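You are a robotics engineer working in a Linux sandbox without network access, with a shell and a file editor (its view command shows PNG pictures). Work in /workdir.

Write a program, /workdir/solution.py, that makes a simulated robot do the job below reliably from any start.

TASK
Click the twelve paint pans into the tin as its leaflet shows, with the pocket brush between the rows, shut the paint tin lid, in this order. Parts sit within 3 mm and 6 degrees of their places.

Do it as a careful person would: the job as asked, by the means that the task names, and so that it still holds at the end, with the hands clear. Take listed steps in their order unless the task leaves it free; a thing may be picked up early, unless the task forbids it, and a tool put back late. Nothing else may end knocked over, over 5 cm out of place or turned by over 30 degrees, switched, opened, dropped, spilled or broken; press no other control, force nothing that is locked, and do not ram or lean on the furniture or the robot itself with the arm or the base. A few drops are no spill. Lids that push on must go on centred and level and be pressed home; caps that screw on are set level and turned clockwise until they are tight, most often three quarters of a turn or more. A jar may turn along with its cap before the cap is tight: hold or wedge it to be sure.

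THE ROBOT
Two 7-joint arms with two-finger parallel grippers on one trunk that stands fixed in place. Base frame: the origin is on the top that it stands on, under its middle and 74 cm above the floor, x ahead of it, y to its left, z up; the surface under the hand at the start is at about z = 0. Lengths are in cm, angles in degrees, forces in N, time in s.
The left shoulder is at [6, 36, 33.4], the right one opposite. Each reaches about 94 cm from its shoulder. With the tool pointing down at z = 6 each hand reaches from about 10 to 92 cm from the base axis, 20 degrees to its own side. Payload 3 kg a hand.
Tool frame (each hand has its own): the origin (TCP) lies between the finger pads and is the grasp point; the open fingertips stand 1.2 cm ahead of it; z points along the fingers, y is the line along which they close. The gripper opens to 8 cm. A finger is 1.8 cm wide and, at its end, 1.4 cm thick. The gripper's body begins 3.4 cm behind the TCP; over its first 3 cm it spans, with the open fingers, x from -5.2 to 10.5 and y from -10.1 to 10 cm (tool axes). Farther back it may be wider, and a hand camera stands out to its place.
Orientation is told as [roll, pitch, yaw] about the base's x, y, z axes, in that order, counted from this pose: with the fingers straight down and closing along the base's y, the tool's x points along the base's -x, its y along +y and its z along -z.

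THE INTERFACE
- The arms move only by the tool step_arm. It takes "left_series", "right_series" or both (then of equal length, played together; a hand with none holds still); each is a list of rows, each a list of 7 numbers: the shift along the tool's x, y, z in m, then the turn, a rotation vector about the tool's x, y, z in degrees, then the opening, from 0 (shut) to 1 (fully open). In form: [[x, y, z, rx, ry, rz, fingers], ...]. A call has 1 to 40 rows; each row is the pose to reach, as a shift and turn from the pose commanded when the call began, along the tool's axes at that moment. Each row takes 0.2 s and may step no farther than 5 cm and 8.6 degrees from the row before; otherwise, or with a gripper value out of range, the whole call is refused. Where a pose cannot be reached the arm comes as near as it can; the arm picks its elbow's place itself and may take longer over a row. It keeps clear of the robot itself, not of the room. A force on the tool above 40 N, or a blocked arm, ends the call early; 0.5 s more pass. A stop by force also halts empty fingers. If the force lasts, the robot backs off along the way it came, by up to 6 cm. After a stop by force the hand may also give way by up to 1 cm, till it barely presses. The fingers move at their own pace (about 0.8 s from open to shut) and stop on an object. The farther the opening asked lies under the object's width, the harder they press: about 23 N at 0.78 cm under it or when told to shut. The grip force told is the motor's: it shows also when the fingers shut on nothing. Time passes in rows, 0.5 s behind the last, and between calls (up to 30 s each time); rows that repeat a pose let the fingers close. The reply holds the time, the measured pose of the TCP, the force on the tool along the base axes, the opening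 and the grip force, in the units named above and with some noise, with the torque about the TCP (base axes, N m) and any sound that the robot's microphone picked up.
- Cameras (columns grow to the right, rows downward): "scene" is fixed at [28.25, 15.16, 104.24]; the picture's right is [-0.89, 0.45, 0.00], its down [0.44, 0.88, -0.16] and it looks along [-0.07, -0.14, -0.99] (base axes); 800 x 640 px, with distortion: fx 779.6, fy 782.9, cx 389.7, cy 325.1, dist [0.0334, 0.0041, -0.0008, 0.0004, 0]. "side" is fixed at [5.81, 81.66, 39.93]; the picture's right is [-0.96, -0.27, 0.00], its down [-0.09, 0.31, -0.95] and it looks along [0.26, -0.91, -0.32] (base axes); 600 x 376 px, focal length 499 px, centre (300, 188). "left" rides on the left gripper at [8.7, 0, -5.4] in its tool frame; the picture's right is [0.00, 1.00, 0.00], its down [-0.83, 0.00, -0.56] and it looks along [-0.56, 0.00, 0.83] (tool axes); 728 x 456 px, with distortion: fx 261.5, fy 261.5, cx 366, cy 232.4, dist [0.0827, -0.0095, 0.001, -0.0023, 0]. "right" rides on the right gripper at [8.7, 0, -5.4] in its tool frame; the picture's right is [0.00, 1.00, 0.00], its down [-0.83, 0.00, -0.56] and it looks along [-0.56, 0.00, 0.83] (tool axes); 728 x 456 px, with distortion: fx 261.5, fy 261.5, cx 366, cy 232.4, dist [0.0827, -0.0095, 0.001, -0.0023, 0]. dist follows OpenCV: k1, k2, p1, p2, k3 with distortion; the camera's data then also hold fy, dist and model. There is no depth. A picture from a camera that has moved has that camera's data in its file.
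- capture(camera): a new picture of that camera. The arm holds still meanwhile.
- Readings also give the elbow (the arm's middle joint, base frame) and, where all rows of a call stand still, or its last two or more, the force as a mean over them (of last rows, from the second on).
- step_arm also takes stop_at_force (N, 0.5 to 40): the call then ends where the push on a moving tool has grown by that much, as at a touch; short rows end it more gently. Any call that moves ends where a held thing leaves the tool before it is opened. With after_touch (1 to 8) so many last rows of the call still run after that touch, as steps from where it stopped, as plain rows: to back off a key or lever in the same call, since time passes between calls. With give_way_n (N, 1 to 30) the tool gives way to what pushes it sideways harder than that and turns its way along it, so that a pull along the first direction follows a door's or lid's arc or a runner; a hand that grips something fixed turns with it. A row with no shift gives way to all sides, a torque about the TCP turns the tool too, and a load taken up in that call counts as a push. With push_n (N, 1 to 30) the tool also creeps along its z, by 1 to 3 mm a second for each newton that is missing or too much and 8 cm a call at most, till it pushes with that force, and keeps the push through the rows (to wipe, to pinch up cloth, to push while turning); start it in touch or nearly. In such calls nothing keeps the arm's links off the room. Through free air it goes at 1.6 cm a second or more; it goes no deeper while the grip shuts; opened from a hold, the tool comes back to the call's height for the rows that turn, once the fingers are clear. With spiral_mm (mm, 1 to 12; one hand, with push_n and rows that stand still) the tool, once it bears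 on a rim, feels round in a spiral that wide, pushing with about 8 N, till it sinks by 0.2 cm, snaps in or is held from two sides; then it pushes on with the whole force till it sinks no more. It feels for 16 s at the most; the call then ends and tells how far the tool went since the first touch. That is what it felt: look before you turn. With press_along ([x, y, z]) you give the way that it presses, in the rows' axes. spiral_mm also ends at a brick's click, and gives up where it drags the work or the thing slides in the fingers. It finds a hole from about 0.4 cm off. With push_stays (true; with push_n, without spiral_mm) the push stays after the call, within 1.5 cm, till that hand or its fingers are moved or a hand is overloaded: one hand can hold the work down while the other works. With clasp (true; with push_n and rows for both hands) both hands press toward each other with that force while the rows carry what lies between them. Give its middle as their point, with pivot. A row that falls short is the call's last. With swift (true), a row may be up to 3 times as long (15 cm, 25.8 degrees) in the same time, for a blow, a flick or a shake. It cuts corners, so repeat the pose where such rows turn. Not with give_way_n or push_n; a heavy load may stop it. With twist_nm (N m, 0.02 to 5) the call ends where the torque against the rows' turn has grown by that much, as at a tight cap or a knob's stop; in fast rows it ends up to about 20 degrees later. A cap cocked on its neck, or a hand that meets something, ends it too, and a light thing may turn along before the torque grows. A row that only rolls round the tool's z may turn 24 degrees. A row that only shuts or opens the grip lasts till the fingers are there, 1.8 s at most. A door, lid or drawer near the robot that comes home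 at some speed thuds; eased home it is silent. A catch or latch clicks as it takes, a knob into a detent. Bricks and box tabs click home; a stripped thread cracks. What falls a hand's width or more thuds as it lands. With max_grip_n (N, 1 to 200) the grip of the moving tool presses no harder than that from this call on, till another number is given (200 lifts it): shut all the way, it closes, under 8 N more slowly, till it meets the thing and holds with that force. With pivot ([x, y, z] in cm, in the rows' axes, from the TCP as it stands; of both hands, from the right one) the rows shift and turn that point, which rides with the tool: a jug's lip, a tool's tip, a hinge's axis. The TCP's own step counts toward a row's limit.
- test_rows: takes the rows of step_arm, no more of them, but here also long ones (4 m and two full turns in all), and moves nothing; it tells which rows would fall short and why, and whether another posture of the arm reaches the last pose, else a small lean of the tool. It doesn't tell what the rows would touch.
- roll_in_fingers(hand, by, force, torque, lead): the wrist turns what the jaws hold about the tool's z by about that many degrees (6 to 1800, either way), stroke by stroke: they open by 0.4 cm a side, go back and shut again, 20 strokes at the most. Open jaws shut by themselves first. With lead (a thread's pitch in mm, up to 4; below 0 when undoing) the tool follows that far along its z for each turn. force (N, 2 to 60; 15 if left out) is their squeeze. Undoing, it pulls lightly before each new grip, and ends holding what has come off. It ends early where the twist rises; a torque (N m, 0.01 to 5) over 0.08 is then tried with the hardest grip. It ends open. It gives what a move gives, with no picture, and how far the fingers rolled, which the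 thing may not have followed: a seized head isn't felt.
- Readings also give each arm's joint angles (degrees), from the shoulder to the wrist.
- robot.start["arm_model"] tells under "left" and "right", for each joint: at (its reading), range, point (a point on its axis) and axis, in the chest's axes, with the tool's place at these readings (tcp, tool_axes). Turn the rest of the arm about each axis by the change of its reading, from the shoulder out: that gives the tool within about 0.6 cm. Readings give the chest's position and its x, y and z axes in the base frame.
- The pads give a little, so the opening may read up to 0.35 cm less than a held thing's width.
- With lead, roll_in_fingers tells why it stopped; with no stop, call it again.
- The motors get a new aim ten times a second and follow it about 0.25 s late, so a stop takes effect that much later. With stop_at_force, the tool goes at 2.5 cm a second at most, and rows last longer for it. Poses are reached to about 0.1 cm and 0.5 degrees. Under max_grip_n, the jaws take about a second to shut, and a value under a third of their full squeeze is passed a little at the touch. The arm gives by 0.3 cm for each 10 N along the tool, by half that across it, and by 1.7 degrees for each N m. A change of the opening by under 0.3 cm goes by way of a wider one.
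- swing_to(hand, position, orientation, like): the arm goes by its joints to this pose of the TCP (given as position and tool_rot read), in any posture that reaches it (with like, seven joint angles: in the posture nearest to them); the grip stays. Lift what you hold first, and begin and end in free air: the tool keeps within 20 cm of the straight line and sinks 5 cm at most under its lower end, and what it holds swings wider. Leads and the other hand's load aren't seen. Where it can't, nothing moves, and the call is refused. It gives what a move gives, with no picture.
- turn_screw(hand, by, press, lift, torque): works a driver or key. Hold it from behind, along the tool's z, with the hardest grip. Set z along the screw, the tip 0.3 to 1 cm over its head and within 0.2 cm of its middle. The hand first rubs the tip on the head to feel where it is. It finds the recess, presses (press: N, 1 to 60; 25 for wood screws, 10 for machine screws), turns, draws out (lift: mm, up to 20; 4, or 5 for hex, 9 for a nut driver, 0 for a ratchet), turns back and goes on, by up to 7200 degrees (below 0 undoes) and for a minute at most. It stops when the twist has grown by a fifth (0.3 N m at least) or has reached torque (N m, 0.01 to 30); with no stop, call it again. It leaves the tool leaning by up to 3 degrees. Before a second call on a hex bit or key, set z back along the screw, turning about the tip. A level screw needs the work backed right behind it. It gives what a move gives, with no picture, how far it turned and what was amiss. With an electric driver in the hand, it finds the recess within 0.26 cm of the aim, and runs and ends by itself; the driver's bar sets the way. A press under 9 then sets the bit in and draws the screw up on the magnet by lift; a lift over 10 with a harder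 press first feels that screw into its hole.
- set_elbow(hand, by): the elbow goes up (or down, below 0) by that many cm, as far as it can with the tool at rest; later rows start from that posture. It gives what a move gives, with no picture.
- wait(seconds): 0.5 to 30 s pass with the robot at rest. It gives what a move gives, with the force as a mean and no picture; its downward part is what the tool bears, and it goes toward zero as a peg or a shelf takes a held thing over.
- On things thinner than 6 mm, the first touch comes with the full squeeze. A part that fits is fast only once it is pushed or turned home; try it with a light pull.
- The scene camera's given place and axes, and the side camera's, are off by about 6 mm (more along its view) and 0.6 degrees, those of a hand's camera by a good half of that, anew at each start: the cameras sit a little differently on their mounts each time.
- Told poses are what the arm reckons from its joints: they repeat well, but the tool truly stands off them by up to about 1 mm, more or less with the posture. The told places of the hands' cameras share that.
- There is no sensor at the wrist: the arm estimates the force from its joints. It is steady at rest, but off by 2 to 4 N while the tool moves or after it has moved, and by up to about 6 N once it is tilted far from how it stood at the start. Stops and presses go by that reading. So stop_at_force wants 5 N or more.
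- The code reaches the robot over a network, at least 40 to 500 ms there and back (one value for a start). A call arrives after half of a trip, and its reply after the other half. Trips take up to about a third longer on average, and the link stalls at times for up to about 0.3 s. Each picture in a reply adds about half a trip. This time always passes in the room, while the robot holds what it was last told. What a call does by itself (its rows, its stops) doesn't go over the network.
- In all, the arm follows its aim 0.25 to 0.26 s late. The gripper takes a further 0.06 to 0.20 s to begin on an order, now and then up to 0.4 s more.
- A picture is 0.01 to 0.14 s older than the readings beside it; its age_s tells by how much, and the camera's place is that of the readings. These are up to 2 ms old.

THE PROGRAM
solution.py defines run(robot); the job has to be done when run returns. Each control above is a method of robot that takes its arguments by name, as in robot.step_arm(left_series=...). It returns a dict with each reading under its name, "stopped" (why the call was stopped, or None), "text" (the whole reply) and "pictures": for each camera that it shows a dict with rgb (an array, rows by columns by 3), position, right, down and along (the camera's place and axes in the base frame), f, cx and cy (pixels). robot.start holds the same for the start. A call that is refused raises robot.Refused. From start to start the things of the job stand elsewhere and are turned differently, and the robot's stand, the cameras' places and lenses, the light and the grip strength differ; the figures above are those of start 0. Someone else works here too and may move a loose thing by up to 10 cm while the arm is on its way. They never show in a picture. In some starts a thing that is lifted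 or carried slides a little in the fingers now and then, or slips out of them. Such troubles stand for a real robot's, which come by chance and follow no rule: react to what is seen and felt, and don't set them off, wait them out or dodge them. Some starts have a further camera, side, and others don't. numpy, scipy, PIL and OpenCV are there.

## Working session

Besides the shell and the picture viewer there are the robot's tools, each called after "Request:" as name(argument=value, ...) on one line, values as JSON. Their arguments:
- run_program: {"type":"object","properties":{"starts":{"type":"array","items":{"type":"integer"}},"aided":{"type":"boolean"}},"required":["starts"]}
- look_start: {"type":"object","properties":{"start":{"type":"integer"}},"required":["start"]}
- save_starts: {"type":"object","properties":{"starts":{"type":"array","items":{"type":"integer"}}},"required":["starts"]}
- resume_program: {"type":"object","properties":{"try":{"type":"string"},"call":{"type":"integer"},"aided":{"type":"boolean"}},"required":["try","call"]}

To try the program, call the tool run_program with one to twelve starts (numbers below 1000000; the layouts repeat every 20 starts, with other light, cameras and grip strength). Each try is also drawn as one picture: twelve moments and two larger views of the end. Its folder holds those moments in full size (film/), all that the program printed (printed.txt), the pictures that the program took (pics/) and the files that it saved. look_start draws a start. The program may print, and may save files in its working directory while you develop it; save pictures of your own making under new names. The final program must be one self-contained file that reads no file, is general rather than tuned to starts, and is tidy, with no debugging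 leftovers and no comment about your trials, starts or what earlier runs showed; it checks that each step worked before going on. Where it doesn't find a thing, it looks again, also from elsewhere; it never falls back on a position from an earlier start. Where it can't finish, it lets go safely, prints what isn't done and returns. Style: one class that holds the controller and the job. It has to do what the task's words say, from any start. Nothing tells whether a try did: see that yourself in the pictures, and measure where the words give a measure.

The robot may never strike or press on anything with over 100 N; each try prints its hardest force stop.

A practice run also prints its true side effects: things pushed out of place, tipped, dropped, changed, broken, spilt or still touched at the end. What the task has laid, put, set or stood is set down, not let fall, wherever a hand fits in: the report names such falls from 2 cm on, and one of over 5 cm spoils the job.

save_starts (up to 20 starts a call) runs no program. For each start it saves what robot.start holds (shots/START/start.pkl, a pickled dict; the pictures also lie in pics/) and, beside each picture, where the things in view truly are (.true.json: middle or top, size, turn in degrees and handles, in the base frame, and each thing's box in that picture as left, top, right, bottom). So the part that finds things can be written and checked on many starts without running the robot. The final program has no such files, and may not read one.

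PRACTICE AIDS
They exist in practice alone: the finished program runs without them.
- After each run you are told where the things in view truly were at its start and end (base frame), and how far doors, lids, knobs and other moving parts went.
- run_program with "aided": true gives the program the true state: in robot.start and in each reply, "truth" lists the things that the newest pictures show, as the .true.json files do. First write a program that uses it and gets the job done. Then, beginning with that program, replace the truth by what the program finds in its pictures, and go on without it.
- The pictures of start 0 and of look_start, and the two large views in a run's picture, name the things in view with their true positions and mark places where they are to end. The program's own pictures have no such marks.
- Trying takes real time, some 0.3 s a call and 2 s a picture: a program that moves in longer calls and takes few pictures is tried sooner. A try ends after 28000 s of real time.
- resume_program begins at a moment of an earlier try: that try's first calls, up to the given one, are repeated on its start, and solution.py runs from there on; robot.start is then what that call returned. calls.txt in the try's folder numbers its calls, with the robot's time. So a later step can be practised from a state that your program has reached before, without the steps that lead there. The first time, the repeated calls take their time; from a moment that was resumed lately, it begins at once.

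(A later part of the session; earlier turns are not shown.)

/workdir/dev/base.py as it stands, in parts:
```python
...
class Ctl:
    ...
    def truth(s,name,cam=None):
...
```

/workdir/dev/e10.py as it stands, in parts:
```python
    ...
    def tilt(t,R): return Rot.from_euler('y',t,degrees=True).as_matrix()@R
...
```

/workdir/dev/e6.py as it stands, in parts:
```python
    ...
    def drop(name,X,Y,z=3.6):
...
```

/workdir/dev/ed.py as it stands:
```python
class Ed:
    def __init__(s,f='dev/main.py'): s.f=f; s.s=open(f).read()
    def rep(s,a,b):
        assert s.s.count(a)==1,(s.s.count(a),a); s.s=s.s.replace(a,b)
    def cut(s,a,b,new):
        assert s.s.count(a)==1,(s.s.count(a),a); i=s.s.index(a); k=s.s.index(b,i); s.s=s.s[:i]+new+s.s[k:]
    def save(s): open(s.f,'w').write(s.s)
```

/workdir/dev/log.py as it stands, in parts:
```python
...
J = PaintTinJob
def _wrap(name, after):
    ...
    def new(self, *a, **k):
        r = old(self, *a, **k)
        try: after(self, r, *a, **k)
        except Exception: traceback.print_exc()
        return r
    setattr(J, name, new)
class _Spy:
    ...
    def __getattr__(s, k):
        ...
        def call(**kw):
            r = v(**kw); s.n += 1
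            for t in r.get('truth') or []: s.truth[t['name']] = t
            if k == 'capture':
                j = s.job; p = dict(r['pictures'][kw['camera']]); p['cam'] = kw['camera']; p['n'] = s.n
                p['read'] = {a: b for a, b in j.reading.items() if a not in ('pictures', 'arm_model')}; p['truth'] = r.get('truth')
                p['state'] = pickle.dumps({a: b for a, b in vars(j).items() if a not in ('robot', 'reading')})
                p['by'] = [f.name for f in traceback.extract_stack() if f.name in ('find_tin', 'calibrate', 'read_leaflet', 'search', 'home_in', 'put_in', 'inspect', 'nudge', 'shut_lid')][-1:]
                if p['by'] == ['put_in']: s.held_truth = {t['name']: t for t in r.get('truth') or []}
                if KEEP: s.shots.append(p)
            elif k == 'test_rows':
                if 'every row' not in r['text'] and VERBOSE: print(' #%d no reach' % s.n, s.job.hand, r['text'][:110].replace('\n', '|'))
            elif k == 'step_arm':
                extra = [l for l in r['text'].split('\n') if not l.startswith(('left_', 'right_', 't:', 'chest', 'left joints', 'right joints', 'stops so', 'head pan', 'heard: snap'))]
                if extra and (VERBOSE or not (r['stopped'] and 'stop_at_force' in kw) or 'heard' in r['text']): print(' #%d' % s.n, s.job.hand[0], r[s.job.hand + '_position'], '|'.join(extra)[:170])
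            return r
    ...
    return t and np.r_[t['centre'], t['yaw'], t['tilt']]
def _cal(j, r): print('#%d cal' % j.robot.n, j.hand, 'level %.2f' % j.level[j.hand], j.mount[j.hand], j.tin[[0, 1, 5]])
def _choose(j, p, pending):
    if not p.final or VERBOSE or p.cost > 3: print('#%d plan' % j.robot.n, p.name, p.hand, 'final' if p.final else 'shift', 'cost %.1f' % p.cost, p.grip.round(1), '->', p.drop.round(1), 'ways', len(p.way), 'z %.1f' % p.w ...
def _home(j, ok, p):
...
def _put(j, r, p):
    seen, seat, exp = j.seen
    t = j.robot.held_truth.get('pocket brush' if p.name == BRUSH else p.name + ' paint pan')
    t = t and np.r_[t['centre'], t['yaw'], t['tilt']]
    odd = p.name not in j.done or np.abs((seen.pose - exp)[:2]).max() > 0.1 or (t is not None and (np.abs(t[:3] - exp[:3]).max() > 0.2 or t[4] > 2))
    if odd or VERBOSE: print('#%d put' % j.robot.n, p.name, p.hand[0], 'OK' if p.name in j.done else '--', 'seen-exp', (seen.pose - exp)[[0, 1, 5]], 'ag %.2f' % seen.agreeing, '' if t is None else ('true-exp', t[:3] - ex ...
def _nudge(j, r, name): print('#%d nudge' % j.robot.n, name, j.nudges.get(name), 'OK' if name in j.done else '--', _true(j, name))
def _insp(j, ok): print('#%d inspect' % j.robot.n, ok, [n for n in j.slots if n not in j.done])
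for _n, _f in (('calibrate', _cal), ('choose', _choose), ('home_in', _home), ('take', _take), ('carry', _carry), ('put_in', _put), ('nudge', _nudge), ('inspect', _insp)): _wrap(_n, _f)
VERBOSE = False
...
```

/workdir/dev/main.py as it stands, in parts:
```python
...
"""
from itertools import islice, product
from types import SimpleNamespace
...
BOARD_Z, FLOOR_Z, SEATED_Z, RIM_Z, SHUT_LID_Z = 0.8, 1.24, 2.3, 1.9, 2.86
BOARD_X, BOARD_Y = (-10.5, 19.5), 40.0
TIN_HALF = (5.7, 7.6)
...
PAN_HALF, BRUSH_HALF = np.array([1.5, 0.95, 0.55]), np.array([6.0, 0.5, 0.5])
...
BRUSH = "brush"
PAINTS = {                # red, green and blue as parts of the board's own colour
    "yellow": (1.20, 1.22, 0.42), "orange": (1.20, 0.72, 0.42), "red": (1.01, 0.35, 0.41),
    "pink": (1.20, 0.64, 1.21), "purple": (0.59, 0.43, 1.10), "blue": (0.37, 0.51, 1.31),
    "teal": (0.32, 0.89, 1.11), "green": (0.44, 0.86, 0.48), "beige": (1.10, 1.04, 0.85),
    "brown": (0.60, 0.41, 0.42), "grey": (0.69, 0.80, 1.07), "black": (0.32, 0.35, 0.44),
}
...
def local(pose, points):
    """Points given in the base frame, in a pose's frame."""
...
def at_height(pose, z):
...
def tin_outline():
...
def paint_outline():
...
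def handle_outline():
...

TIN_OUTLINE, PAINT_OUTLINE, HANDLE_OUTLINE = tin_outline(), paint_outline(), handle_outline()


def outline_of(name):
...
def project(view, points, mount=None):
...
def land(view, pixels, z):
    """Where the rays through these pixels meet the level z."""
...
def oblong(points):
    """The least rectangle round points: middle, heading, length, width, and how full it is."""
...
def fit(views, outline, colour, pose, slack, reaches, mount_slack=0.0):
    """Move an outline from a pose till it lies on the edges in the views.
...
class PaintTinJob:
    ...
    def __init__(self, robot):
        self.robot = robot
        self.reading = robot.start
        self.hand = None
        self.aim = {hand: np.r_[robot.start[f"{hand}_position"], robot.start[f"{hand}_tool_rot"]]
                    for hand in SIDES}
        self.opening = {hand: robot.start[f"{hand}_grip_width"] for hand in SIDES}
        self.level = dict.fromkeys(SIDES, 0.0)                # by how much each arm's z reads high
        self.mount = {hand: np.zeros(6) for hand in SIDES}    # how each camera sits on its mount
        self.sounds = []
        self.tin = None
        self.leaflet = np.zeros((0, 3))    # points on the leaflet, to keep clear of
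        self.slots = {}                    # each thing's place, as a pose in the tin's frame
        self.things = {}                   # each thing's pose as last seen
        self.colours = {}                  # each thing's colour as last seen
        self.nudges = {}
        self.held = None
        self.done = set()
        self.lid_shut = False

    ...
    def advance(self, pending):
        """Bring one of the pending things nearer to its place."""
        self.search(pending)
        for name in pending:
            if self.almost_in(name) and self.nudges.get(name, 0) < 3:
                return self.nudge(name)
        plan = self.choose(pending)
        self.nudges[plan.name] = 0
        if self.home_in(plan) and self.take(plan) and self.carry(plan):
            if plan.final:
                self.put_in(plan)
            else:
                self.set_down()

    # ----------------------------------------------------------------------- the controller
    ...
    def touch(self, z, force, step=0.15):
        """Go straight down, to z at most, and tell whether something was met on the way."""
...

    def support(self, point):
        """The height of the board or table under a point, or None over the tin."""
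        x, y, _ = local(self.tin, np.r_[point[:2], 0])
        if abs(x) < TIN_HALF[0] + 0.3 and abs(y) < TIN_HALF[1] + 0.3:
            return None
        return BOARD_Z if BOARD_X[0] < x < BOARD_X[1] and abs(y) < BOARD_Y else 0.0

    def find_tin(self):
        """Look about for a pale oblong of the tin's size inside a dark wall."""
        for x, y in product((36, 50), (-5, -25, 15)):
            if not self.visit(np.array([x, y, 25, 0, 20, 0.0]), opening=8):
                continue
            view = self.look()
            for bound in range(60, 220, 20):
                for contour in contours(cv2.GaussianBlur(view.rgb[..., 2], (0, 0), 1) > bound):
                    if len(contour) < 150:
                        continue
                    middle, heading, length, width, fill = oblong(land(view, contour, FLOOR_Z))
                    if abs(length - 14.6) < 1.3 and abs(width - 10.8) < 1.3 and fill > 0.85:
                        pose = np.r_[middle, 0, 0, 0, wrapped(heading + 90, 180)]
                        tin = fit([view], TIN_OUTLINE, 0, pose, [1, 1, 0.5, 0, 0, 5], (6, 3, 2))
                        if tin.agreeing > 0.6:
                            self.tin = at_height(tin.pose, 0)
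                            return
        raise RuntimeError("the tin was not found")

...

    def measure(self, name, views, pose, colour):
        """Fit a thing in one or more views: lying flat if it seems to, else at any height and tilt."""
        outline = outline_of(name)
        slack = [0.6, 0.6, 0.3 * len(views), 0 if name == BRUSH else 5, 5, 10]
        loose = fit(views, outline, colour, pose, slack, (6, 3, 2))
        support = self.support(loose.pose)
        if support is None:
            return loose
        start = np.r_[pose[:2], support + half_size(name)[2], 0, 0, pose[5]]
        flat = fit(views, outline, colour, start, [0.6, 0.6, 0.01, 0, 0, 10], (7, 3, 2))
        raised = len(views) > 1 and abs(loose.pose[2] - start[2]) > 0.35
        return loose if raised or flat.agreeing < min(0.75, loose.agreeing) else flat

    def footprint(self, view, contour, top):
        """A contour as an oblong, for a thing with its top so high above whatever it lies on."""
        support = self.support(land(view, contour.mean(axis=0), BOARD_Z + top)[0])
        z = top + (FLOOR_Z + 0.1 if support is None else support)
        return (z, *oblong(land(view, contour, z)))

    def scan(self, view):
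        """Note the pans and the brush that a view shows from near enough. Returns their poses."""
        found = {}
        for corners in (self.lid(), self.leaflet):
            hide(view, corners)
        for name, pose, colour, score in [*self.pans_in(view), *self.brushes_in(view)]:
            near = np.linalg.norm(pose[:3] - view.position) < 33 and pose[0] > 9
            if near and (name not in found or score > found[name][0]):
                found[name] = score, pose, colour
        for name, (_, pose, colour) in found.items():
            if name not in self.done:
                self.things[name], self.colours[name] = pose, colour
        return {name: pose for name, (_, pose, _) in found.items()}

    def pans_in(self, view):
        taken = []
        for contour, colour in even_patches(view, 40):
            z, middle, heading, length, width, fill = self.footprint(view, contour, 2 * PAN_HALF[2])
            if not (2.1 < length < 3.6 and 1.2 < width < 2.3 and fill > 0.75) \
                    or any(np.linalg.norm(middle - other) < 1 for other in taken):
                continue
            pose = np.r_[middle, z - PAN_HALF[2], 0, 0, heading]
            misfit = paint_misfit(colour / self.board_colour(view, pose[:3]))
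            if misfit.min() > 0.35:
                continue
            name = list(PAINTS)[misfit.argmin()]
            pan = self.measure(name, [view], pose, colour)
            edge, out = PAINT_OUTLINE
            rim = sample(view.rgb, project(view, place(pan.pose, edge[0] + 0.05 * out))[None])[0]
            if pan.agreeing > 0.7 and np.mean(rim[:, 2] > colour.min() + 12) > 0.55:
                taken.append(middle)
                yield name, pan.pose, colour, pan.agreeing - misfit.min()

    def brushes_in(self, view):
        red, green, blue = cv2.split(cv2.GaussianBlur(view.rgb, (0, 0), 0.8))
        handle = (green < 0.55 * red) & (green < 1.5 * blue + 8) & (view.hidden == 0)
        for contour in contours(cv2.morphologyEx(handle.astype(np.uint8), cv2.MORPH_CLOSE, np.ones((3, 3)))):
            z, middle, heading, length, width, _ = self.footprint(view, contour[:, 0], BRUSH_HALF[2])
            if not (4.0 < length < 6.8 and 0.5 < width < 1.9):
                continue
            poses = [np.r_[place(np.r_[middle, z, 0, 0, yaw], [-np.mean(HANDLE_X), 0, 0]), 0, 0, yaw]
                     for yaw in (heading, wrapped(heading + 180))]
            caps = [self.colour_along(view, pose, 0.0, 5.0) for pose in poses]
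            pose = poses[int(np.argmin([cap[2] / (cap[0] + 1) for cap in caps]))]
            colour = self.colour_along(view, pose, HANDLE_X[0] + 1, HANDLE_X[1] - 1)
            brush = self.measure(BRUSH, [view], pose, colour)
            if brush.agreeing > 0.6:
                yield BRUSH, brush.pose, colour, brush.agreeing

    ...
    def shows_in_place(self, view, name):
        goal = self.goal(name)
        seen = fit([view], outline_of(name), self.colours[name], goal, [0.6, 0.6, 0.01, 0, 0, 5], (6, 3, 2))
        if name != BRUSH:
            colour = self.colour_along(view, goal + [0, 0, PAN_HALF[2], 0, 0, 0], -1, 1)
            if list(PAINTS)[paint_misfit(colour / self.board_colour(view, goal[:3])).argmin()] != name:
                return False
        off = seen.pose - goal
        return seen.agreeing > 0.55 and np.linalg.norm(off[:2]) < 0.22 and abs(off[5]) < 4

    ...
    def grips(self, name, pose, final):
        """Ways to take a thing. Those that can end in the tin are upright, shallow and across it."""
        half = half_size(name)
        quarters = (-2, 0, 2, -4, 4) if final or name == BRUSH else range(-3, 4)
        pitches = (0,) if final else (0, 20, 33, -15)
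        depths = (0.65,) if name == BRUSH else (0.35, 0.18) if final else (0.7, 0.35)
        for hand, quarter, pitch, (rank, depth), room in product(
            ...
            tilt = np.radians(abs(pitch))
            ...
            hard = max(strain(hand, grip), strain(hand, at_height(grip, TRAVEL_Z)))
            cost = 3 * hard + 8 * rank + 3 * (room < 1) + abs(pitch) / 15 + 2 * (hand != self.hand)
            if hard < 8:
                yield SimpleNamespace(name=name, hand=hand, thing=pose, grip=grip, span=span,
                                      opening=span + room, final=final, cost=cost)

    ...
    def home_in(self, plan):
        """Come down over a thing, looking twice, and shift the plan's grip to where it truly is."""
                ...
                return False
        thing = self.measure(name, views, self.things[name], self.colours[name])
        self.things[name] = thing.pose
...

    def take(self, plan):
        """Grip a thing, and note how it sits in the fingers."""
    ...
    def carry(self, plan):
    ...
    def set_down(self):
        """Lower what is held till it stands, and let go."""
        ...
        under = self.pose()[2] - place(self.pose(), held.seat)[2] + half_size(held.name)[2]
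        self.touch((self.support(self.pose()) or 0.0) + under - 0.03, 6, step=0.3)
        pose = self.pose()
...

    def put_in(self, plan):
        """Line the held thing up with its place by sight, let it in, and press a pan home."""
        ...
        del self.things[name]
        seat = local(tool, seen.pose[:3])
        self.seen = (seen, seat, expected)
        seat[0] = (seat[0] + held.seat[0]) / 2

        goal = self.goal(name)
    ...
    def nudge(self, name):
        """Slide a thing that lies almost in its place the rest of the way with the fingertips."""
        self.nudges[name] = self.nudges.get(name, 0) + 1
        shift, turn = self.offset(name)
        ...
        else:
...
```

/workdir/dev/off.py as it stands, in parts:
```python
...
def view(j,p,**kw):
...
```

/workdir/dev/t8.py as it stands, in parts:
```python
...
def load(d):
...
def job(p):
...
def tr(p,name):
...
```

```bash
cd /workdir && cat > /tmp/e.py <<'E'
import sys; sys.path.insert(0,'dev')
from ed import Ed
e=Ed()
e.cut('''    def support(self, point):''','''    def find_tin(self):''','''    def support(self, point):
        """The height of the tin's floor, the board or the table under a point."""
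        x, y, _ = local(self.tin, np.r_[point[:2], 0])
        if abs(x) < TIN_HALF[0] + 0.3 and abs(y) < TIN_HALF[1] + 0.3:
            return FLOOR_Z
        return BOARD_Z if BOARD_X[0] < x < BOARD_X[1] and abs(y) < BOARD_Y else 0.0

''')
e.cut('''    def measure(self, name, views, pose, colour):''','''    def scan(self, view):''','''    def measure(self, name, views, pose, colour):
        """Fit a thing's pose in one or more views."""
        return (self.measure_brush if name == BRUSH else self.measure_pan)(views, pose, colour)

    def measure_pan(self, views, pose, colour):
        """A pan lies flat outside the tin if it seems to, else at any height and tilt."""
        loose = fit(views, PAINT_OUTLINE, colour, pose, [0.6, 0.6, 0.3 * len(views), 5, 5, 10], (6, 3, 2))
        support = self.support(loose.pose)
        if support == FLOOR_Z:
            return loose
        start = np.r_[pose[:2], support + PAN_HALF[2], 0, 0, pose[5]]
        flat = fit(views, PAINT_OUTLINE, colour, start, LEVEL_SLACK, (7, 3, 2))
        raised = len(views) > 1 and abs(loose.pose[2] - start[2]) > 0.35
        return loose if raised or flat.agreeing < min(0.75, loose.agreeing) else flat

    def measure_brush(self, views, pose, colour):
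        """The brush shows its height poorly, so it is taken to rest on what lies under its middle."""
        obstacles = self.obstacles(but=BRUSH)
        for _ in range(2):
            under = obstacles[(np.abs(local(at_height(pose, 0), obstacles)) < [2.5, 0.7, 3.5]).all(1), 2]
            start = at_height(pose, max([self.support(pose), *under]) + BRUSH_HALF[2])
            brush = fit(views, HANDLE_OUTLINE, colour, start, LEVEL_SLACK, (9, 4, 2))
            pose = brush.pose
        return brush

    def footprint(self, view, contour, top):
        """A contour as an oblong, for a thing with its top so high above whatever it lies on."""
        z = top + self.support(land(view, contour.mean(axis=0), BOARD_Z + top)[0])
        return (z, *oblong(land(view, contour, z)))

''')
e.rep("pan = self.measure(name, [view], pose, colour)","pan = self.measure_pan([view], pose, colour)")
e.rep("brush = self.measure(BRUSH, [view], pose, colour)","brush = self.measure_brush([view], pose, colour)")
e.rep('''    def measure(self, name, views, pose, colour):
        """Fit a thing's pose in one or more views."""
        return (self.measure_brush if name == BRUSH else self.measure_pan)(views, pose, colour)

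''','')
e.rep('''        thing = self.measure(name, views, self.things[name], self.colours[name])''','''        measure = self.measure_brush if name == BRUSH else self.measure_pan
        thing = measure(views, self.things[name], self.colours[name])''')
e.rep('''TIN_OUTLINE, PAINT_OUTLINE, HANDLE_OUTLINE = tin_outline(), paint_outline(), handle_outline()
''','''TIN_OUTLINE, PAINT_OUTLINE, HANDLE_OUTLINE = tin_outline(), paint_outline(), handle_outline()
LEVEL_SLACK = [0.6, 0.6, 0.01, 0, 0, 10]    # for the fit of a thing that lies level at a known height
''')
e.rep("self.colours[name], goal, [0.6, 0.6, 0.01, 0, 0, 5], (6, 3, 2))","self.colours[name], goal, LEVEL_SLACK, (6, 3, 2))")
e.rep("self.touch((self.support(self.pose()) or 0.0) + under - 0.03, 6, step=0.3)","self.touch(self.support(self.pose()) + under - 0.03, 6, step=0.3)")
e.rep('''        seat = local(tool, seen.pose[:3])
        self.seen = (seen, seat, expected)
        seat[0] = (seat[0] + held.seat[0]) / 2
''','''        # Only the sideways offset is used: a shift along x looks just like a slide downward.
        seat = held.seat + np.clip(local(tool, seen.pose[:3]), -0.08, 0.08) * [0, 1, 0]
        self.seen = (seen, seat, expected)
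''')
e.rep("depths = (0.65,) if name == BRUSH","depths = (0.7,) if name == BRUSH")
# failures make a grip dearer
e.rep('''            cost = 3 * hard + 8 * rank + 3 * (room < 1) + abs(pitch) / 15 + 2 * (hand != self.hand)
''','''            kind = name, hand, round(grip[5] / 45) % 8, pitch
            cost = 3 * hard + 8 * rank + 3 * (room < 1) + abs(pitch) / 15 + 2 * (hand != self.hand) \\
                + 2.5 * self.failures[kind]
''')
e.rep('''                                      opening=span + room, final=final, cost=cost)''','''                                      opening=span + room, final=final, kind=kind, cost=cost)''')
e.rep('''        if self.home_in(plan) and self.take(plan) and self.carry(plan):
            if plan.final:
                self.put_in(plan)
            else:
                self.set_down()
''','''        if not (self.home_in(plan) and self.take(plan) and self.carry(plan)):
            self.failures[plan.kind] += 1
        elif plan.final:
            self.put_in(plan)
        else:
            self.set_down()
''')
e.rep('''        self.nudges = {}
''','''        self.nudges = Counter()            # by thing, since it was last taken
        self.failures = Counter()          # by kind of grip
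''')
e.rep("self.nudges.get(name, 0) < 3","self.nudges[name] < 3")
e.rep("self.nudges[name] = self.nudges.get(name, 0) + 1","self.nudges[name] += 1")
e.rep("from itertools import","from collections import Counter\nfrom itertools import")
e.save()
e=Ed('dev/log.py')
e.rep("('left_', 'right_', 't:',","('stopped in row', 'left_', 'right_', 't:',")
e.cut("                if extra and (VERBOSE","            return r\n        return call",'''                if r['stopped'] and 'as much as was asked' not in r['text']: extra.append(r['stopped'])
                if extra: print(' #%d' % s.n, s.job.hand[0], r[s.job.hand + '_position'], '|'.join(extra)[:150])
''')
e.rep("def _cal(j, r): print(","def _cal(j, r): VERBOSE and print(")
e.rep("if not p.final or VERBOSE or p.cost > 3: print('#%d plan' % j.robot.n, p.name, p.hand, 'final' if p.final else 'shift', 'cost %.1f' % p.cost, p.grip.round(1), '->', p.drop.round(1), 'ways', len(p.way), 'z %.1f' % p.way[0][2])","if VERBOSE or p.cost > 5 or p.way[0][2] > 6: print('#%d plan' % j.robot.n, p.name, p.hand, 'final' if p.final else 'shift', 'cost %.1f' % p.cost, p.grip.round(0), '->', p.drop.round(0), 'ways', len(p.way), 'z %.1f' % p.way[0][2])")
e.rep("odd = p.name not in j.done or np.abs((seen.pose - exp)[:2]).max() > 0.1 or (t is not None and (np.abs(t[:3] - exp[:3]).max() > 0.2 or t[4] > 2))","odd = p.name != BRUSH and (p.name not in j.done or np.abs((seen.pose - exp)[:2]).max() > 0.12 or (t is not None and (abs(t[2] - exp[2]) > 0.12 or t[4] > 2)))")
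e.rep("def _insp(j, ok): print(","def _insp(j, ok): ok or print(")
e.rep("for t in r.get('truth') or []: s.truth[t['name']] = t","for t in r.get('truth') or []: s.truth[t['name']] = t\n            if VERBOSE and k == 'step_arm': print(' #%d' % s.n, s.job.hand[0], r[s.job.hand + '_position'], r[s.job.hand + '_force'], r[s.job.hand + '_grip_width'], bool(r['stopped']))")
e.save()
E
python /tmp/e.py && grep -n "support(" dev/main.py && cat dev/main.py dev/log.py > solution.py && python -c "import solution"
```

```text
511:    def support(self, point):
626:        support = self.support(loose.pose)
639:            start = at_height(pose, max([self.support(pose), *under]) + BRUSH_HALF[2])
646:        z = top + self.support(land(view, contour.mean(axis=0), BOARD_Z + top)[0])
936:        self.touch(self.support(self.pose()) + under - 0.03, 6, step=0.3)
```

Request:
run_program(starts=[22,19,23,24,25,26], aided=true)

```text
start 22: the program ran to its end; ended at 597 s after 420 calls; force stops 0; side effects: none; picture: runs/017_start22/film.png
truly, at the start (base frame, cm): pocket brush middle [42.0, -25.1, 1.3], turned -22.0 degrees; yellow paint pan middle [34.8, -16.7, 1.4], turned -179.0 degrees; orange paint pan middle [25.0, 16.0, 1.4], turned -92.0 degrees; red paint pan middle [25.2, -27.8, 1.4], turned 87.0 degrees; pink paint pan middle [33.0, 22.0, 1.4], turned -83.0 degrees; purple paint pan middle [25.7, 8.2, 1.4], turned -154.0 degrees; blue paint pan middle [33.0, -23.0, 1.4], turned -88.0 degrees; teal paint pan middle [33.0, 16.0, 1.4], turned -89.0 degrees; green paint pan middle [25.0, -17.0, 1.4], turned -97.0 degrees; beige paint pan middle [33.0, 10.0, 1.4], turned -95.0 degrees; brown paint pan middle [33.0, -29.0, 1.4], turned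 -82.0 degrees; grey paint pan middle [25.0, -23.0, 1.4], turned -91.0 degrees; black paint pan middle [25.7, 20.8, 1.4], turned -56.0 degrees; paint tin lid middle [40.3, -3.5, 6.3], turned to 125.0 degrees (shut 0.0, open 125.0); paint tin leaflet middle [62.5, -1.1, 13.3], turned -93.0 degrees; paint tin drawing board middle [35.0, -3.5, 0.7], turned -90.0 degrees
truly, at the end (base frame, cm): pocket brush middle [30.6, -3.6, 1.7], turned -90.0 degrees; yellow paint pan middle [33.4, 2.0, 1.8], turned 90.0 degrees; orange paint pan middle [33.4, -0.2, 1.8], turned -90.0 degrees; red paint pan middle [33.4, -2.4, 1.8], turned 90.0 degrees; pink paint pan middle [33.4, -4.6, 1.8], turned -90.0 degrees; purple paint pan middle [33.4, -6.8, 1.8], turned -90.0 degrees; blue paint pan middle [33.4, -9.1, 1.8], turned -90.0 degrees; teal paint pan middle [27.8, 2.0, 1.8], turned -90.0 degrees; green paint pan middle [27.8, -0.2, 1.8], turned -90.0 degrees; beige paint pan middle [27.8, -2.4, 1.8], turned -90.0 degrees; brown paint pan middle [27.8, -4.6, 1.8], turned -90.0 degrees; grey paint pan middle [27.8, -6.8, 1.8], turned -90.0 degrees; black paint pan middle [27.8, -9.1, 1.8], turned -90.0 degrees; paint tin lid middle [30.5, -3.5, 2.6], turned to -0.0 degrees (shut 0.0, open 125.0)
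truly, parts that move: paint tin lid turns from 0 (shut) to 125 (open) degrees: 125 at the start, -0 to 125 on the way, -0 at the end
#95 put teal l OK seen-exp [ 0.03  0.13 -0.  ] ag 0.59 ('true-exp', array([ 0.03,  0.02, -0.03]), 'yaw -0 tilt 0')
#205 put purple l OK seen-exp [ 0.05  0.12 -0.01] ag 0.48 ('true-exp', array([ 0.08, -0.02, -0.04]), 'yaw -0 tilt 0')
#297 plan brush right final cost 0.3 [ 42. -25.   2.  -5.   0. 158.] -> [31. -4.  4. -7.  0. 90.] ways 2 z 13.4
#305 take failed brush [ 41.89 -25.12   5.69  -4.9   -0.1  157.8 ] 2.14
#321 take failed brush [ 41.89 -24.97   5.65   5.1   -0.3  -22.  ] 2.2
#332 take failed brush [ 41.85 -24.88   5.6    5.     0.2  -21.7 ] 2.2
#339 plan brush right final cost 4.8 [ 42. -25.   2.  -5.   0. 158.] -> [31. -4.  4. -7.  0. 90.] ways 2 z 13.4
#347 take failed brush [ 41.89 -25.15   5.7   -5.    -0.1  158.1 ] 2.2
#359 take failed brush [ 41.97 -25.06   5.48   0.2   -0.2  -22.3 ] 2.18
#402 nudge brush 1 OK [ 30.5  -3.6   1.7 -90.    0. ]
 #411 l [28.1, -3.37, 4.7] heard: click
The tin is filled and shut.
calls 420 t 596.8

start 19: the program ran to its end; ended at 562 s after 376 calls; force stops 0; side effects: none; picture: runs/017_start19/film.png
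truly, at the start (base frame, cm): pocket brush middle [40.5, -23.5, 1.3], turned -90.0 degrees; yellow paint pan middle [34.8, -17.8, 1.4], turned 55.0 degrees; orange paint pan middle [25.0, 16.0, 1.4], turned -92.0 degrees; red paint pan middle [25.0, -29.0, 1.4], turned -85.0 degrees; pink paint pan middle [33.0, 22.0, 1.4], turned -83.0 degrees; purple paint pan middle [25.0, 10.0, 1.4], turned -98.0 degrees; blue paint pan middle [34.7, -23.8, 1.4], turned 34.0 degrees; teal paint pan middle [33.0, 16.0, 1.4], turned -89.0 degrees; green paint pan middle [25.0, -17.0, 1.4], turned -97.0 degrees; beige paint pan middle [33.0, 10.0, 1.4], turned -95.0 degrees; brown paint pan middle [33.0, -29.0, 1.4], turned -82.0 degrees; grey paint pan middle [25.1, -23.9, 1.4], turned 8.0 degrees; black paint pan middle [25.0, 22.0, 1.4], turned -86.0 degrees; paint tin lid middle [40.3, -3.5, 6.3], turned to 125.0 degrees (shut 0.0, open 125.0); paint tin leaflet middle [62.0, -3.5, 13.3], turned -90.0 degrees; paint tin drawing board middle [35.0, -3.5, 0.7], turned -90.0 degrees
truly, at the end (base frame, cm): pocket brush middle [30.6, -3.5, 1.7], turned -90.0 degrees; yellow paint pan middle [33.4, 2.1, 1.8], turned 90.0 degrees; orange paint pan middle [33.4, -0.2, 1.8], turned -90.0 degrees; red paint pan middle [33.4, -2.4, 1.8], turned 90.0 degrees; pink paint pan middle [33.4, -4.6, 1.8], turned -90.0 degrees; purple paint pan middle [33.4, -6.8, 1.8], turned -90.0 degrees; blue paint pan middle [33.4, -9.0, 1.8], turned 90.0 degrees; teal paint pan middle [27.8, 2.0, 1.8], turned -90.0 degrees; green paint pan middle [27.8, -0.2, 1.8], turned -90.0 degrees; beige paint pan middle [27.8, -2.4, 1.8], turned -90.0 degrees; brown paint pan middle [27.8, -4.6, 1.8],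 turned -90.0 degrees; grey paint pan middle [27.8, -6.8, 1.8], turned 90.0 degrees; black paint pan middle [27.8, -9.1, 1.8], turned -90.0 degrees; paint tin lid middle [30.5, -3.5, 2.6], turned to -0.0 degrees (shut 0.0, open 125.0)
truly, parts that move: paint tin lid turns from 0 (shut) to 125 (open) degrees: 125 at the start, -0 to 125 on the way, -0 at the end
#130 put purple l OK seen-exp [ 0.2  -0.13  0.54] ag 0.48 ('true-exp', array([ 0.15, -0.04,  0.17]), 'yaw 0 tilt 2')
#189 plan red left final cost 1.8 [  25.  -29.    3.    0.    0. -175.] -> [33. -2.  4.  0.  0. -0.] ways 2 z 8.4
#334 nudge brush 1 -- [ 30.6  -3.3   1.7 -90.   33. ]
#342 nudge brush 2 -- [ 30.5  -3.5   1.7 -90.   30. ]
#352 nudge brush 3 OK [ 30.5  -3.5   1.7 -90.   30. ]
 #367 l [28.07, -3.56, 4.74] heard: click
The tin is filled and shut.
calls 376 t 561.8

start 23: the program ran to its end; ended at 532 s after 368 calls; force stops 0; side effects: none; picture: runs/017_start23/film.png
truly, at the start (base frame, cm): pocket brush middle [35.5, -23.5, 1.3], turned -90.0 degrees; yellow paint pan middle [26.4, -16.3, 1.4], turned 99.0 degrees; orange paint pan middle [20.0, 16.0, 1.4], turned -92.0 degrees; red paint pan middle [19.4, -28.0, 1.4], turned 9.0 degrees; pink paint pan middle [28.0, 22.0, 1.4], turned -83.0 degrees; purple paint pan middle [20.0, 10.0, 1.4], turned -98.0 degrees; blue paint pan middle [28.0, -23.0, 1.4], turned -88.0 degrees; teal paint pan middle [28.0, 16.0, 1.4], turned -89.0 degrees; green paint pan middle [19.5, -15.1, 1.4], turned 31.0 degrees; beige paint pan middle [28.0, 10.0, 1.4], turned -95.0 degrees; brown paint pan middle [28.0, -29.0, 1.4], turned -82.0 degrees; grey paint pan middle [20.0, -23.0, 1.4], turned -91.0 degrees; black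 paint pan middle [18.4, 23.6, 1.4], turned -133.0 degrees; paint tin lid middle [35.3, -3.5, 6.3], turned to 125.0 degrees (shut 0.0, open 125.0); paint tin leaflet middle [57.7, -2.9, 13.3], turned -91.0 degrees; paint tin drawing board middle [30.0, -3.5, 0.7], turned -90.0 degrees
truly, at the end (base frame, cm): pocket brush middle [25.6, -3.4, 1.7], turned -89.0 degrees; yellow paint pan middle [28.4, 2.0, 1.8], turned 90.0 degrees; orange paint pan middle [28.4, -0.2, 1.8], turned -90.0 degrees; red paint pan middle [28.4, -2.4, 1.8], turned 90.0 degrees; pink paint pan middle [28.4, -4.6, 1.8], turned -90.0 degrees; purple paint pan middle [28.4, -6.8, 1.8], turned -90.0 degrees; blue paint pan middle [28.4, -9.1, 1.8], turned -89.0 degrees; teal paint pan middle [22.8, 2.0, 1.8], turned -91.0 degrees; green paint pan middle [22.8, -0.2, 1.8], turned 90.0 degrees; beige paint pan middle [22.8, -2.4, 1.8], turned -90.0 degrees; brown paint pan middle [22.8, -4.6, 1.8], turned -90.0 degrees; grey paint pan middle [22.8, -6.8, 1.8], turned -90.0 degrees; black paint pan middle [22.8, -9.1, 1.8], turned 90.0 degrees; paint tin lid middle [25.5, -3.5, 2.6], turned to -0.0 degrees (shut 0.0, open 125.0)
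truly, parts that move: paint tin lid turns from 0 (shut) to 125 (open) degrees: 125 at the start, -0 to 125 on the way, -0 at the end
#133 put yellow l OK seen-exp [-0.14  0.01  0.06] ag 0.66 ('true-exp', array([ 0.05,  0.07, -0.09]), 'yaw 0 tilt 0')
#278 put black r -- seen-exp [ 0.06 -0.01 -0.33] ag 0.82 ('true-exp', array([ 0.08, -0.03,  0.03]), 'yaw -0 tilt 1')
#289 nudge black 1 OK [22.7 -9.1  1.8 90.   0. ]
#307 plan red left final cost 0.5 [ 23. -26.   3.   0.   0. -90.] -> [28. -2.  4.  0.  0.  0.] ways 2 z 8.4
#350 nudge brush 1 OK [ 25.5  -3.4   1.7 -89.   30. ]
 #359 l [23.14, -3.54, 4.79] heard: click
The tin is filled and shut.
calls 368 t 531.9

start 24: the program ran to its end; ended at 350 s after 247 calls; force stops 0; side effects: none; picture: runs/017_start24/film.png
truly, at the start (base frame, cm): pocket brush middle [40.5, -23.5, 1.3], turned -90.0 degrees; yellow paint pan middle [32.8, -18.9, 1.4], turned -117.0 degrees; orange paint pan middle [26.9, 14.4, 1.4], turned 23.0 degrees; red paint pan middle [25.0, -29.0, 1.4], turned -85.0 degrees; pink paint pan middle [33.0, 22.0, 1.4], turned -83.0 degrees; purple paint pan middle [25.0, 10.0, 1.4], turned -98.0 degrees; blue paint pan middle [33.0, -23.0, 1.4], turned -88.0 degrees; teal paint pan middle [33.0, 16.0, 1.4], turned -89.0 degrees; green paint pan middle [25.0, -17.0, 1.4], turned -97.0 degrees; beige paint pan middle [33.0, 10.0, 1.4], turned -95.0 degrees; brown paint pan middle [34.5, -30.0, 1.4], turned -138.0 degrees; grey paint pan middle [25.0, -23.0, 1.4], turned -91.0 degrees; black paint pan middle [26.0, 22.9, 1.4], turned 12.0 degrees; paint tin lid middle [40.3, -3.5, 6.3], turned to 125.0 degrees (shut 0.0, open 125.0); paint tin leaflet middle [61.7, 3.3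, 13.3], turned -91.0 degrees; paint tin drawing board middle [35.0, -3.5, 0.7], turned -90.0 degrees
truly, at the end (base frame, cm): pocket brush middle [40.5, -23.5, 1.3], turned -90.0 degrees; yellow paint pan middle [32.8, -18.9, 1.4], turned -117.0 degrees; orange paint pan middle [26.9, 14.4, 1.4], turned 23.0 degrees; red paint pan middle [25.0, -28.7, 1.4], turned -84.0 degrees; pink paint pan middle [33.0, 22.0, 1.4], turned -83.0 degrees; purple paint pan middle [28.1, 7.5, 1.4], turned -120.0 degrees; blue paint pan middle [33.0, -23.0, 1.4], turned -88.0 degrees; teal paint pan middle [27.7, 2.0, 1.8], turned -90.0 degrees; green paint pan middle [27.7, -0.2, 1.8], turned -90.0 degrees; beige paint pan middle [27.7, -2.4, 1.8], turned -90.0 degrees; brown paint pan middle [27.7, -4.6, 1.8], turned -91.0 degrees; grey paint pan middle [27.7, -6.8, 1.8], turned 90.0 degrees; black paint pan middle [26.0, 22.9, 1.4], turned 12.0 degrees; paint tin lid middle [40.3, -3.5, 6.3], turned to 125.0 degrees (shut 0.0, open 125.0)
truly, parts that move: paint tin lid turns from 0 (shut) to 125 (open) degrees: 125 at the start, 125 to 125 on the way, 125 at the end
#79 put teal l OK seen-exp [0.02 0.16 0.29] ag 0.66 ('true-exp', array([0.09, 0.01, 0.09]), 'yaw -0 tilt 0')
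#82 home_in failed grey [ 25.01 -22.89   1.35   0.     0.    -1.34] None [ 25.  -23.    1.4 -91.    0. ]
#104 put beige l OK seen-exp [-0.03  0.14 -0.46] ag 0.34 ('true-exp', array([ 0.07, -0.07, -0.01]), 'yaw 0 tilt 0')
#127 home_in failed purple [24.97 10.15  1.35  0.    0.   -7.92] [24.97 10.15  1.35  0.    0.   -7.92] [ 25.   10.    1.4 -98.    0. ]
#173 plan red left final cost 1.0 [  25.  -29.    3.    0.    0. -175.] -> [33. -2.  4.  0.  0.  0.] ways 2 z 8.4
 #182 l [25.47, -27.8, 8.55] stopped in row 6 (left hand): the held thing left the tool; the commanded pose is now the measured one
#183 carry failed red [  25.38  -27.79   11.6     0.4    -0.2  -168.7 ] 0.0
 #203 l [28.26, 3.09, 5.0] stopped in row 10 (left hand): the held thing left the tool; the commanded pose is now the measured one
#204 carry failed purple [28.25  3.09  7.96  0.5   0.3  -0.  ] 0.0
Stopped: not found: purple
Not in place: yellow, orange, red, pink, purple, blue, black, brush
The lid is not shut.
calls 247 t 350.0

start 25: the program ran to its end; ended at 493 s after 407 calls; force stops 0; side effects: none; picture: runs/017_start25/film.png
truly, at the start (base frame, cm): pocket brush middle [35.5, -23.5, 1.3], turned -90.0 degrees; yellow paint pan middle [28.0, -17.0, 1.4], turned -94.0 degrees; orange paint pan middle [20.0, 16.0, 1.4], turned -92.0 degrees; red paint pan middle [20.0, -29.0, 1.4], turned -85.0 degrees; pink paint pan middle [28.0, 22.0, 1.4], turned -83.0 degrees; purple paint pan middle [20.0, 10.0, 1.4], turned -98.0 degrees; blue paint pan middle [28.0, -23.0, 1.4], turned -88.0 degrees; teal paint pan middle [28.0, 16.0, 1.4], turned -89.0 degrees; green paint pan middle [18.0, -15.7, 1.4], turned 84.0 degrees; beige paint pan middle [28.0, 10.0, 1.4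], turned -95.0 degrees; brown paint pan middle [28.0, -29.0, 1.4], turned -82.0 degrees; grey paint pan middle [18.2, -24.5, 1.4], turned 18.0 degrees; black paint pan middle [19.1, 22.5, 1.4], turned 104.0 degrees; paint tin lid middle [35.3, -3.5, 6.3], turned to 125.0 degrees (shut 0.0, open 125.0); paint tin leaflet middle [57.0, -1.1, 13.3], turned -92.0 degrees; paint tin drawing board middle [30.0, -3.5, 0.7], turned -90.0 degrees
truly, at the end (base frame, cm): pocket brush middle [35.5, -23.5, 1.3], turned -90.0 degrees; yellow paint pan middle [28.3, 2.1, 1.8], turned -90.0 degrees; orange paint pan middle [28.3, -0.2, 1.8], turned -90.0 degrees; red paint pan middle [28.3, -2.4, 1.8], turned -90.0 degrees; pink paint pan middle [28.3, -4.6, 1.8], turned -91.0 degrees; purple paint pan middle [28.3, -6.8, 1.8], turned -90.0 degrees; blue paint pan middle [28.3, -9.0, 1.8], turned -90.0 degrees; teal paint pan middle [22.7, 2.1, 1.8], turned -90.0 degrees; green paint pan middle [22.7, -0.2, 1.8], turned 90.0 degrees; beige paint pan middle [22.7, -2.4, 1.8], turned -90.0 degrees; brown paint pan middle [22.7, -4.6, 1.8], turned -90.0 degrees; grey paint pan middle [18.5, -30.4, 1.4], turned 14.0 degrees; black paint pan middle [22.7, -9.0, 1.8], turned 90.0 degrees; paint tin lid middle [35.3, -3.5, 6.3], turned to 125.0 degrees (shut 0.0, open 125.0)
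truly, parts that move: paint tin lid turns from 0 (shut) to 125 (open) degrees: 125 at the start, 125 to 125 on the way, 125 at the end
#294 plan red left shift cost 6.6 [  20.  -29.    3.    0.  -15. -175.] -> [  23.  -25.    3.    0.  -15. -180.] ways 2 z 4.7
Stopped: no way to take: grey
Not in place: grey, brush
The lid is not shut.
calls 407 t 493.2

start 26: the program ran to its end; ended at 461 s after 349 calls; force stops 0; side effects: none; picture: runs/017_start26/film.png
truly, at the start (base frame, cm): pocket brush middle [40.5, -18.5, 1.3], turned -90.0 degrees; yellow paint pan middle [33.0, -12.0, 1.4], turned -94.0 degrees; orange paint pan middle [25.7, 19.4, 1.4], turned 150.0 degrees; red paint pan middle [25.5, -25.6, 1.4], turned -99.0 degrees; pink paint pan middle [33.0, 27.0, 1.4], turned -83.0 degrees; purple paint pan middle [25.0, 15.0, 1.4], turned -98.0 degrees; blue paint pan middle [33.0, -18.0, 1.4], turned -88.0 degrees; teal paint pan middle [33.0, 21.0, 1.4], turned -89.0 degrees; green paint pan middle [25.3, -10.6, 1.4], turned 1.0 degrees; beige paint pan middle [33.0, 15.0, 1.4], turned -95.0 degrees; brown paint pan middle [34.4, -25.2, 1.4], turned 18.0 degrees; grey paint pan middle [25.0, -18.0, 1.4], turned -91.0 degrees; black paint pan middle [25.0, 27.0, 1.4], turned -86.0 degrees; paint tin lid middle [40.3, 1.5, 6.3], turned to 125.0 degrees (shut 0.0, open 125.0); paint tin leaflet middle [63.0, 5.7, 13.3], turned -90.0 degrees; paint tin drawing board middle [35.0, 1.5, 0.7], turned -90.0 degrees
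truly, at the end (base frame, cm): pocket brush middle [30.6, 1.5, 1.7], turned -90.0 degrees; yellow paint pan middle [33.4, 7.1, 1.8], turned -90.0 degrees; orange paint pan middle [33.4, 4.8, 1.8], turned 90.0 degrees; red paint pan middle [33.4, 2.6, 1.8], turned -90.0 degrees; pink paint pan middle [33.4, 0.4, 1.8], turned -91.0 degrees; purple paint pan middle [33.4, -1.8, 1.8], turned -90.0 degrees; blue paint pan middle [33.4, -4.0, 1.8], turned -90.0 degrees; teal paint pan middle [27.8, 7.1, 1.8], turned -90.0 degrees; green paint pan middle [27.8, 4.8, 1.8], turned 89.0 degrees; beige paint pan middle [27.8, 2.6, 1.8], turned -90.0 degrees; brown paint pan middle [27.8, 0.4, 1.8], turned 91.0 degrees; grey paint pan middle [27.8, -1.8, 1.8], turned -89.0 degrees; black paint pan middle [27.8, -4.0, 1.8], turned -90.0 degrees; paint tin lid middle [30.5, 1.5, 2.6], turned to -0.0 degrees (shut 0.0, open 125.0)
truly, parts that move: paint tin lid turns from 0 (shut) to 125 (open) degrees: 125 at the start, -0 to 125 on the way, -0 at the end
#101 home_in failed yellow [ 33.   -11.94   1.35   0.     0.    -3.7 ] [ 33.   -11.94   1.35   0.     0.    -3.7 ] [ 33.  -12.    1.4 -94.    0. ]
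#218 home_in failed yellow [ 33.02 -12.01   1.35   0.     0.    -4.04] [ 33.02 -12.01   1.35   0.     0.    -4.04] [ 33.  -12.    1.4 -94.    0. ]
#254 put orange r OK seen-exp [0.13 0.   0.1 ] ag 0.82 ('true-exp', array([-0.  , -0.02,  0.07]), 'yaw 0 tilt 2')
#306 plan brush right final cost 0.0 [ 41. -18.   2.  -5.   0.  90.] -> [31.  1.  4. -7.  0. 90.] ways 3 z 8.0
#329 nudge brush 1 OK [ 30.5   1.5   1.7 -90.   30. ]
 #341 l [28.14, 1.47, 4.7] heard: click
The tin is filled and shut.
calls 349 t 461.4
```

```bash
cd /workdir && cat > dev/t9.py <<'E'
from t8 import *
# usage: run out scale n1 n2 ... (pictures at or after these call numbers); optional crop around a thing
d=sys.argv[1]; S=load(d); name=sys.argv[2]; ims=[]
for n in map(int,sys.argv[3:]):
    p=next(p for p in S if p['n']>=n); j=job(p); v=view(j,p); t=tr(p,name)
    print(p['n'],p['by'],j.pose(),t and (t['centre'],t['yaw'],t['tilt']))
    im=p['rgb'][...,::-1]
    if t:
        c=project(v,np.array(t['centre'],float)); r=int(np.clip(1500/np.linalg.norm(v.position-t['centre']),40,130))
        im=cv2.resize(cv2.getRectSubPix(np.ascontiguousarray(im),(2*r,2*r),tuple(map(float,c))),(400,400),interpolation=cv2.INTER_CUBIC)
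    else: im=cv2.resize(im,(400,400))
    ims.append(im)
cv2.imwrite('/tmp/a.png',np.hstack(ims))
E
python dev/t9.py runs/017_start22 brush 298 300 315; cp /tmp/a.png /tmp/b.png; python dev/t9.py runs/017_start24 purple 205 209 211;  python -c "
import cv2,numpy as np
cv2.imwrite('/tmp/a.png',np.vstack([cv2.imread('/tmp/b.png'),cv2.imread('/tmp/a.png')]))"
```

```text
300 ['home_in'] [ 42.05 -25.14  13.98  -4.9   -0.1  158.4 ] ([42.0, -25.1, 1.3], -22.0, 0)
300 ['home_in'] [ 42.05 -25.14  13.98  -4.9   -0.1  158.4 ] ([42.0, -25.1, 1.3], -22.0, 0)
316 ['home_in'] [ 41.92 -25.1   13.92   5.1   -0.3  -22.  ] ([42.0, -25.1, 1.3], -22.0, 0)
207 ['search'] [36.48 -3.36 15.03  0.   20.    0.3 ] ([28.1, 7.5, 1.4], -120.0, 180)
210 ['search'] [ 36.55 -21.39  14.97   0.1   20.1    0.1 ] ([28.1, 7.5, 1.4], -120.0, 180)
213 ['search'] [36.44 14.58 15.    0.1  20.1   0.1 ] ([28.1, 7.5, 1.4], -120.0, 180)
```

View /tmp/a.png

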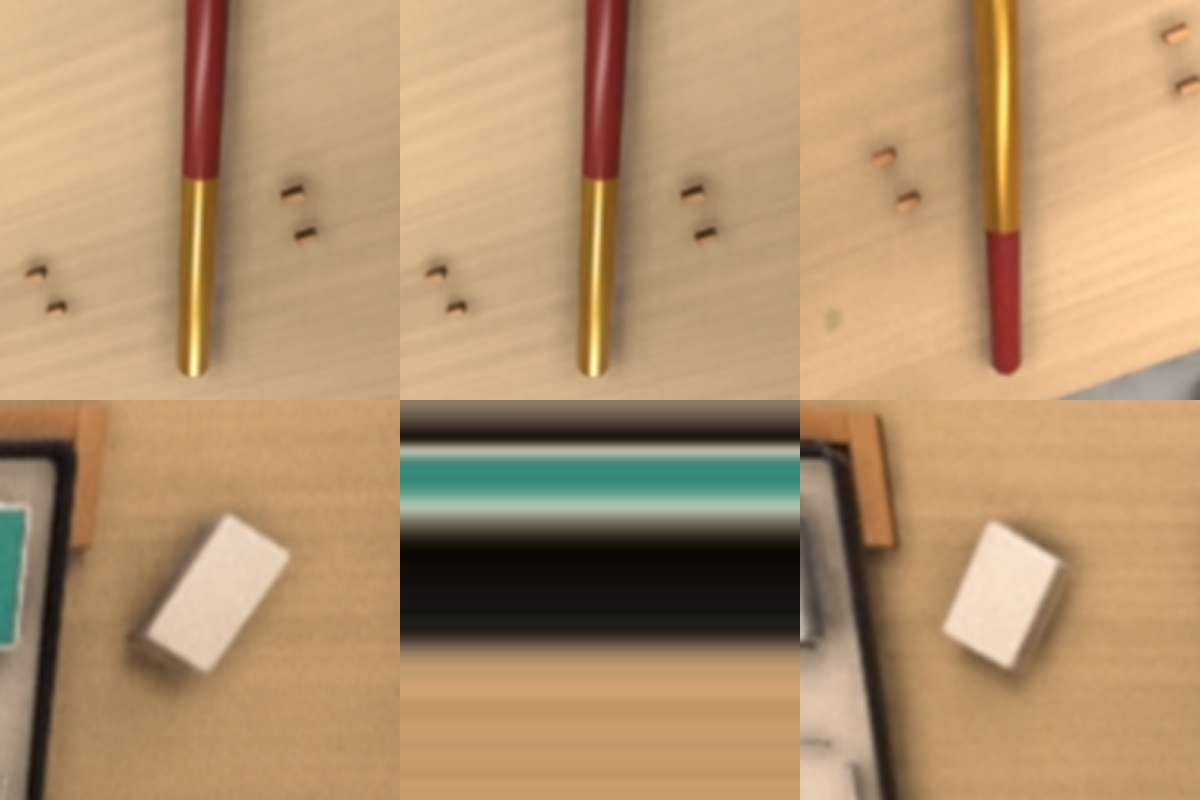

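```bash
cd /workdir && cat > dev/res.py <<'E'
"""usage: res.py rundir n extra.py  -> solution.py that resumes at the first picture call >= n; prints the call"""
import sys,pickle,base64
S=pickle.load(open(sys.argv[1]+'/shots.pkl','rb'))
p=next(p for p in S if p['n']>=int(sys.argv[2]))
rd={k:v for k,v in p['read'].items() if k!='truth'}
blob=base64.b64encode(pickle.dumps((p['state'],rd,p['n']))).decode()
extra=open(sys.argv[3]).read() if len(sys.argv)>3 else ''
open('solution.py','w').write(open('dev/main.py').read()+open('dev/log.py').read()+f'''
import base64
def body(job): job.get_ready = lambda: None; job.run()
def run(robot):
    state, rd, n = pickle.loads(base64.b64decode("{blob}"))
    spy = _Spy(robot); spy.n = n; spy.start = rd; job = spy.job = J(spy); job.__dict__.update(pickle.loads(state))
    try: body(job)
    finally:
        print('calls', spy.n, 't', job.reading['t'])
        for p in spy.shots: p['rgb'] = cv2.imencode('.png', p['rgb'])[1]
        pickle.dump(spy.shots, open('shots.pkl', 'wb'))
'''+extra)
print('resume at call',p['n'],p['by'])
E
cat > /tmp/x.py <<'E'
_g = J.grips
def grips(self, name, pose, final):
    for p in _g(self, name, pose, final):
        p.grip[2] -= 0.5
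        yield p
J.grips = grips
_d = J.direct_plans
VERBOSE = False
def body(job):
    for k in range(8):
        job.advance([n for n in PAINTS if n not in job.done])
        print(k, sorted(job.done))
E
python - <<'E'
import pickle
S=pickle.load(open('/workdir/runs/017_start24/shots.pkl','rb'))
print([(p['n'],p['by'][0][:4]) for p in S if 140<p['n']<210])
E
python dev/res.py runs/017_start24 174 /tmp/x.py; sed -n '172,184p;196,205p' runs/017_start24/calls.txt
```

```text
[(152, 'home'), (154, 'home'), (160, 'put_'), (176, 'home'), (178, 'home'), (187, 'sear'), (190, 'sear'), (196, 'home'), (198, 'home'), (207, 'sear')]
resume at call 176 ['home_in']
172 239.1 s test_rows
173 239.3 s test_rows
174 244.1 s step_arm
175 246.2 s step_arm
176 246.5 s capture
177 248.1 s step_arm
178 248.3 s capture
179 250.0 s step_arm
180 251.7 s step_arm
181 253.3 s step_arm
182 255.0 s step_arm
183 256.0 s step_arm
184 256.2 s test_rows
196 275.4 s capture
197 277.0 s step_arm
198 277.3 s capture
199 279.0 s step_arm
200 280.9 s step_arm
201 282.3 s step_arm
202 287.0 s step_arm
203 289.7 s step_arm
204 290.6 s step_arm
205 290.9 s test_rows
```

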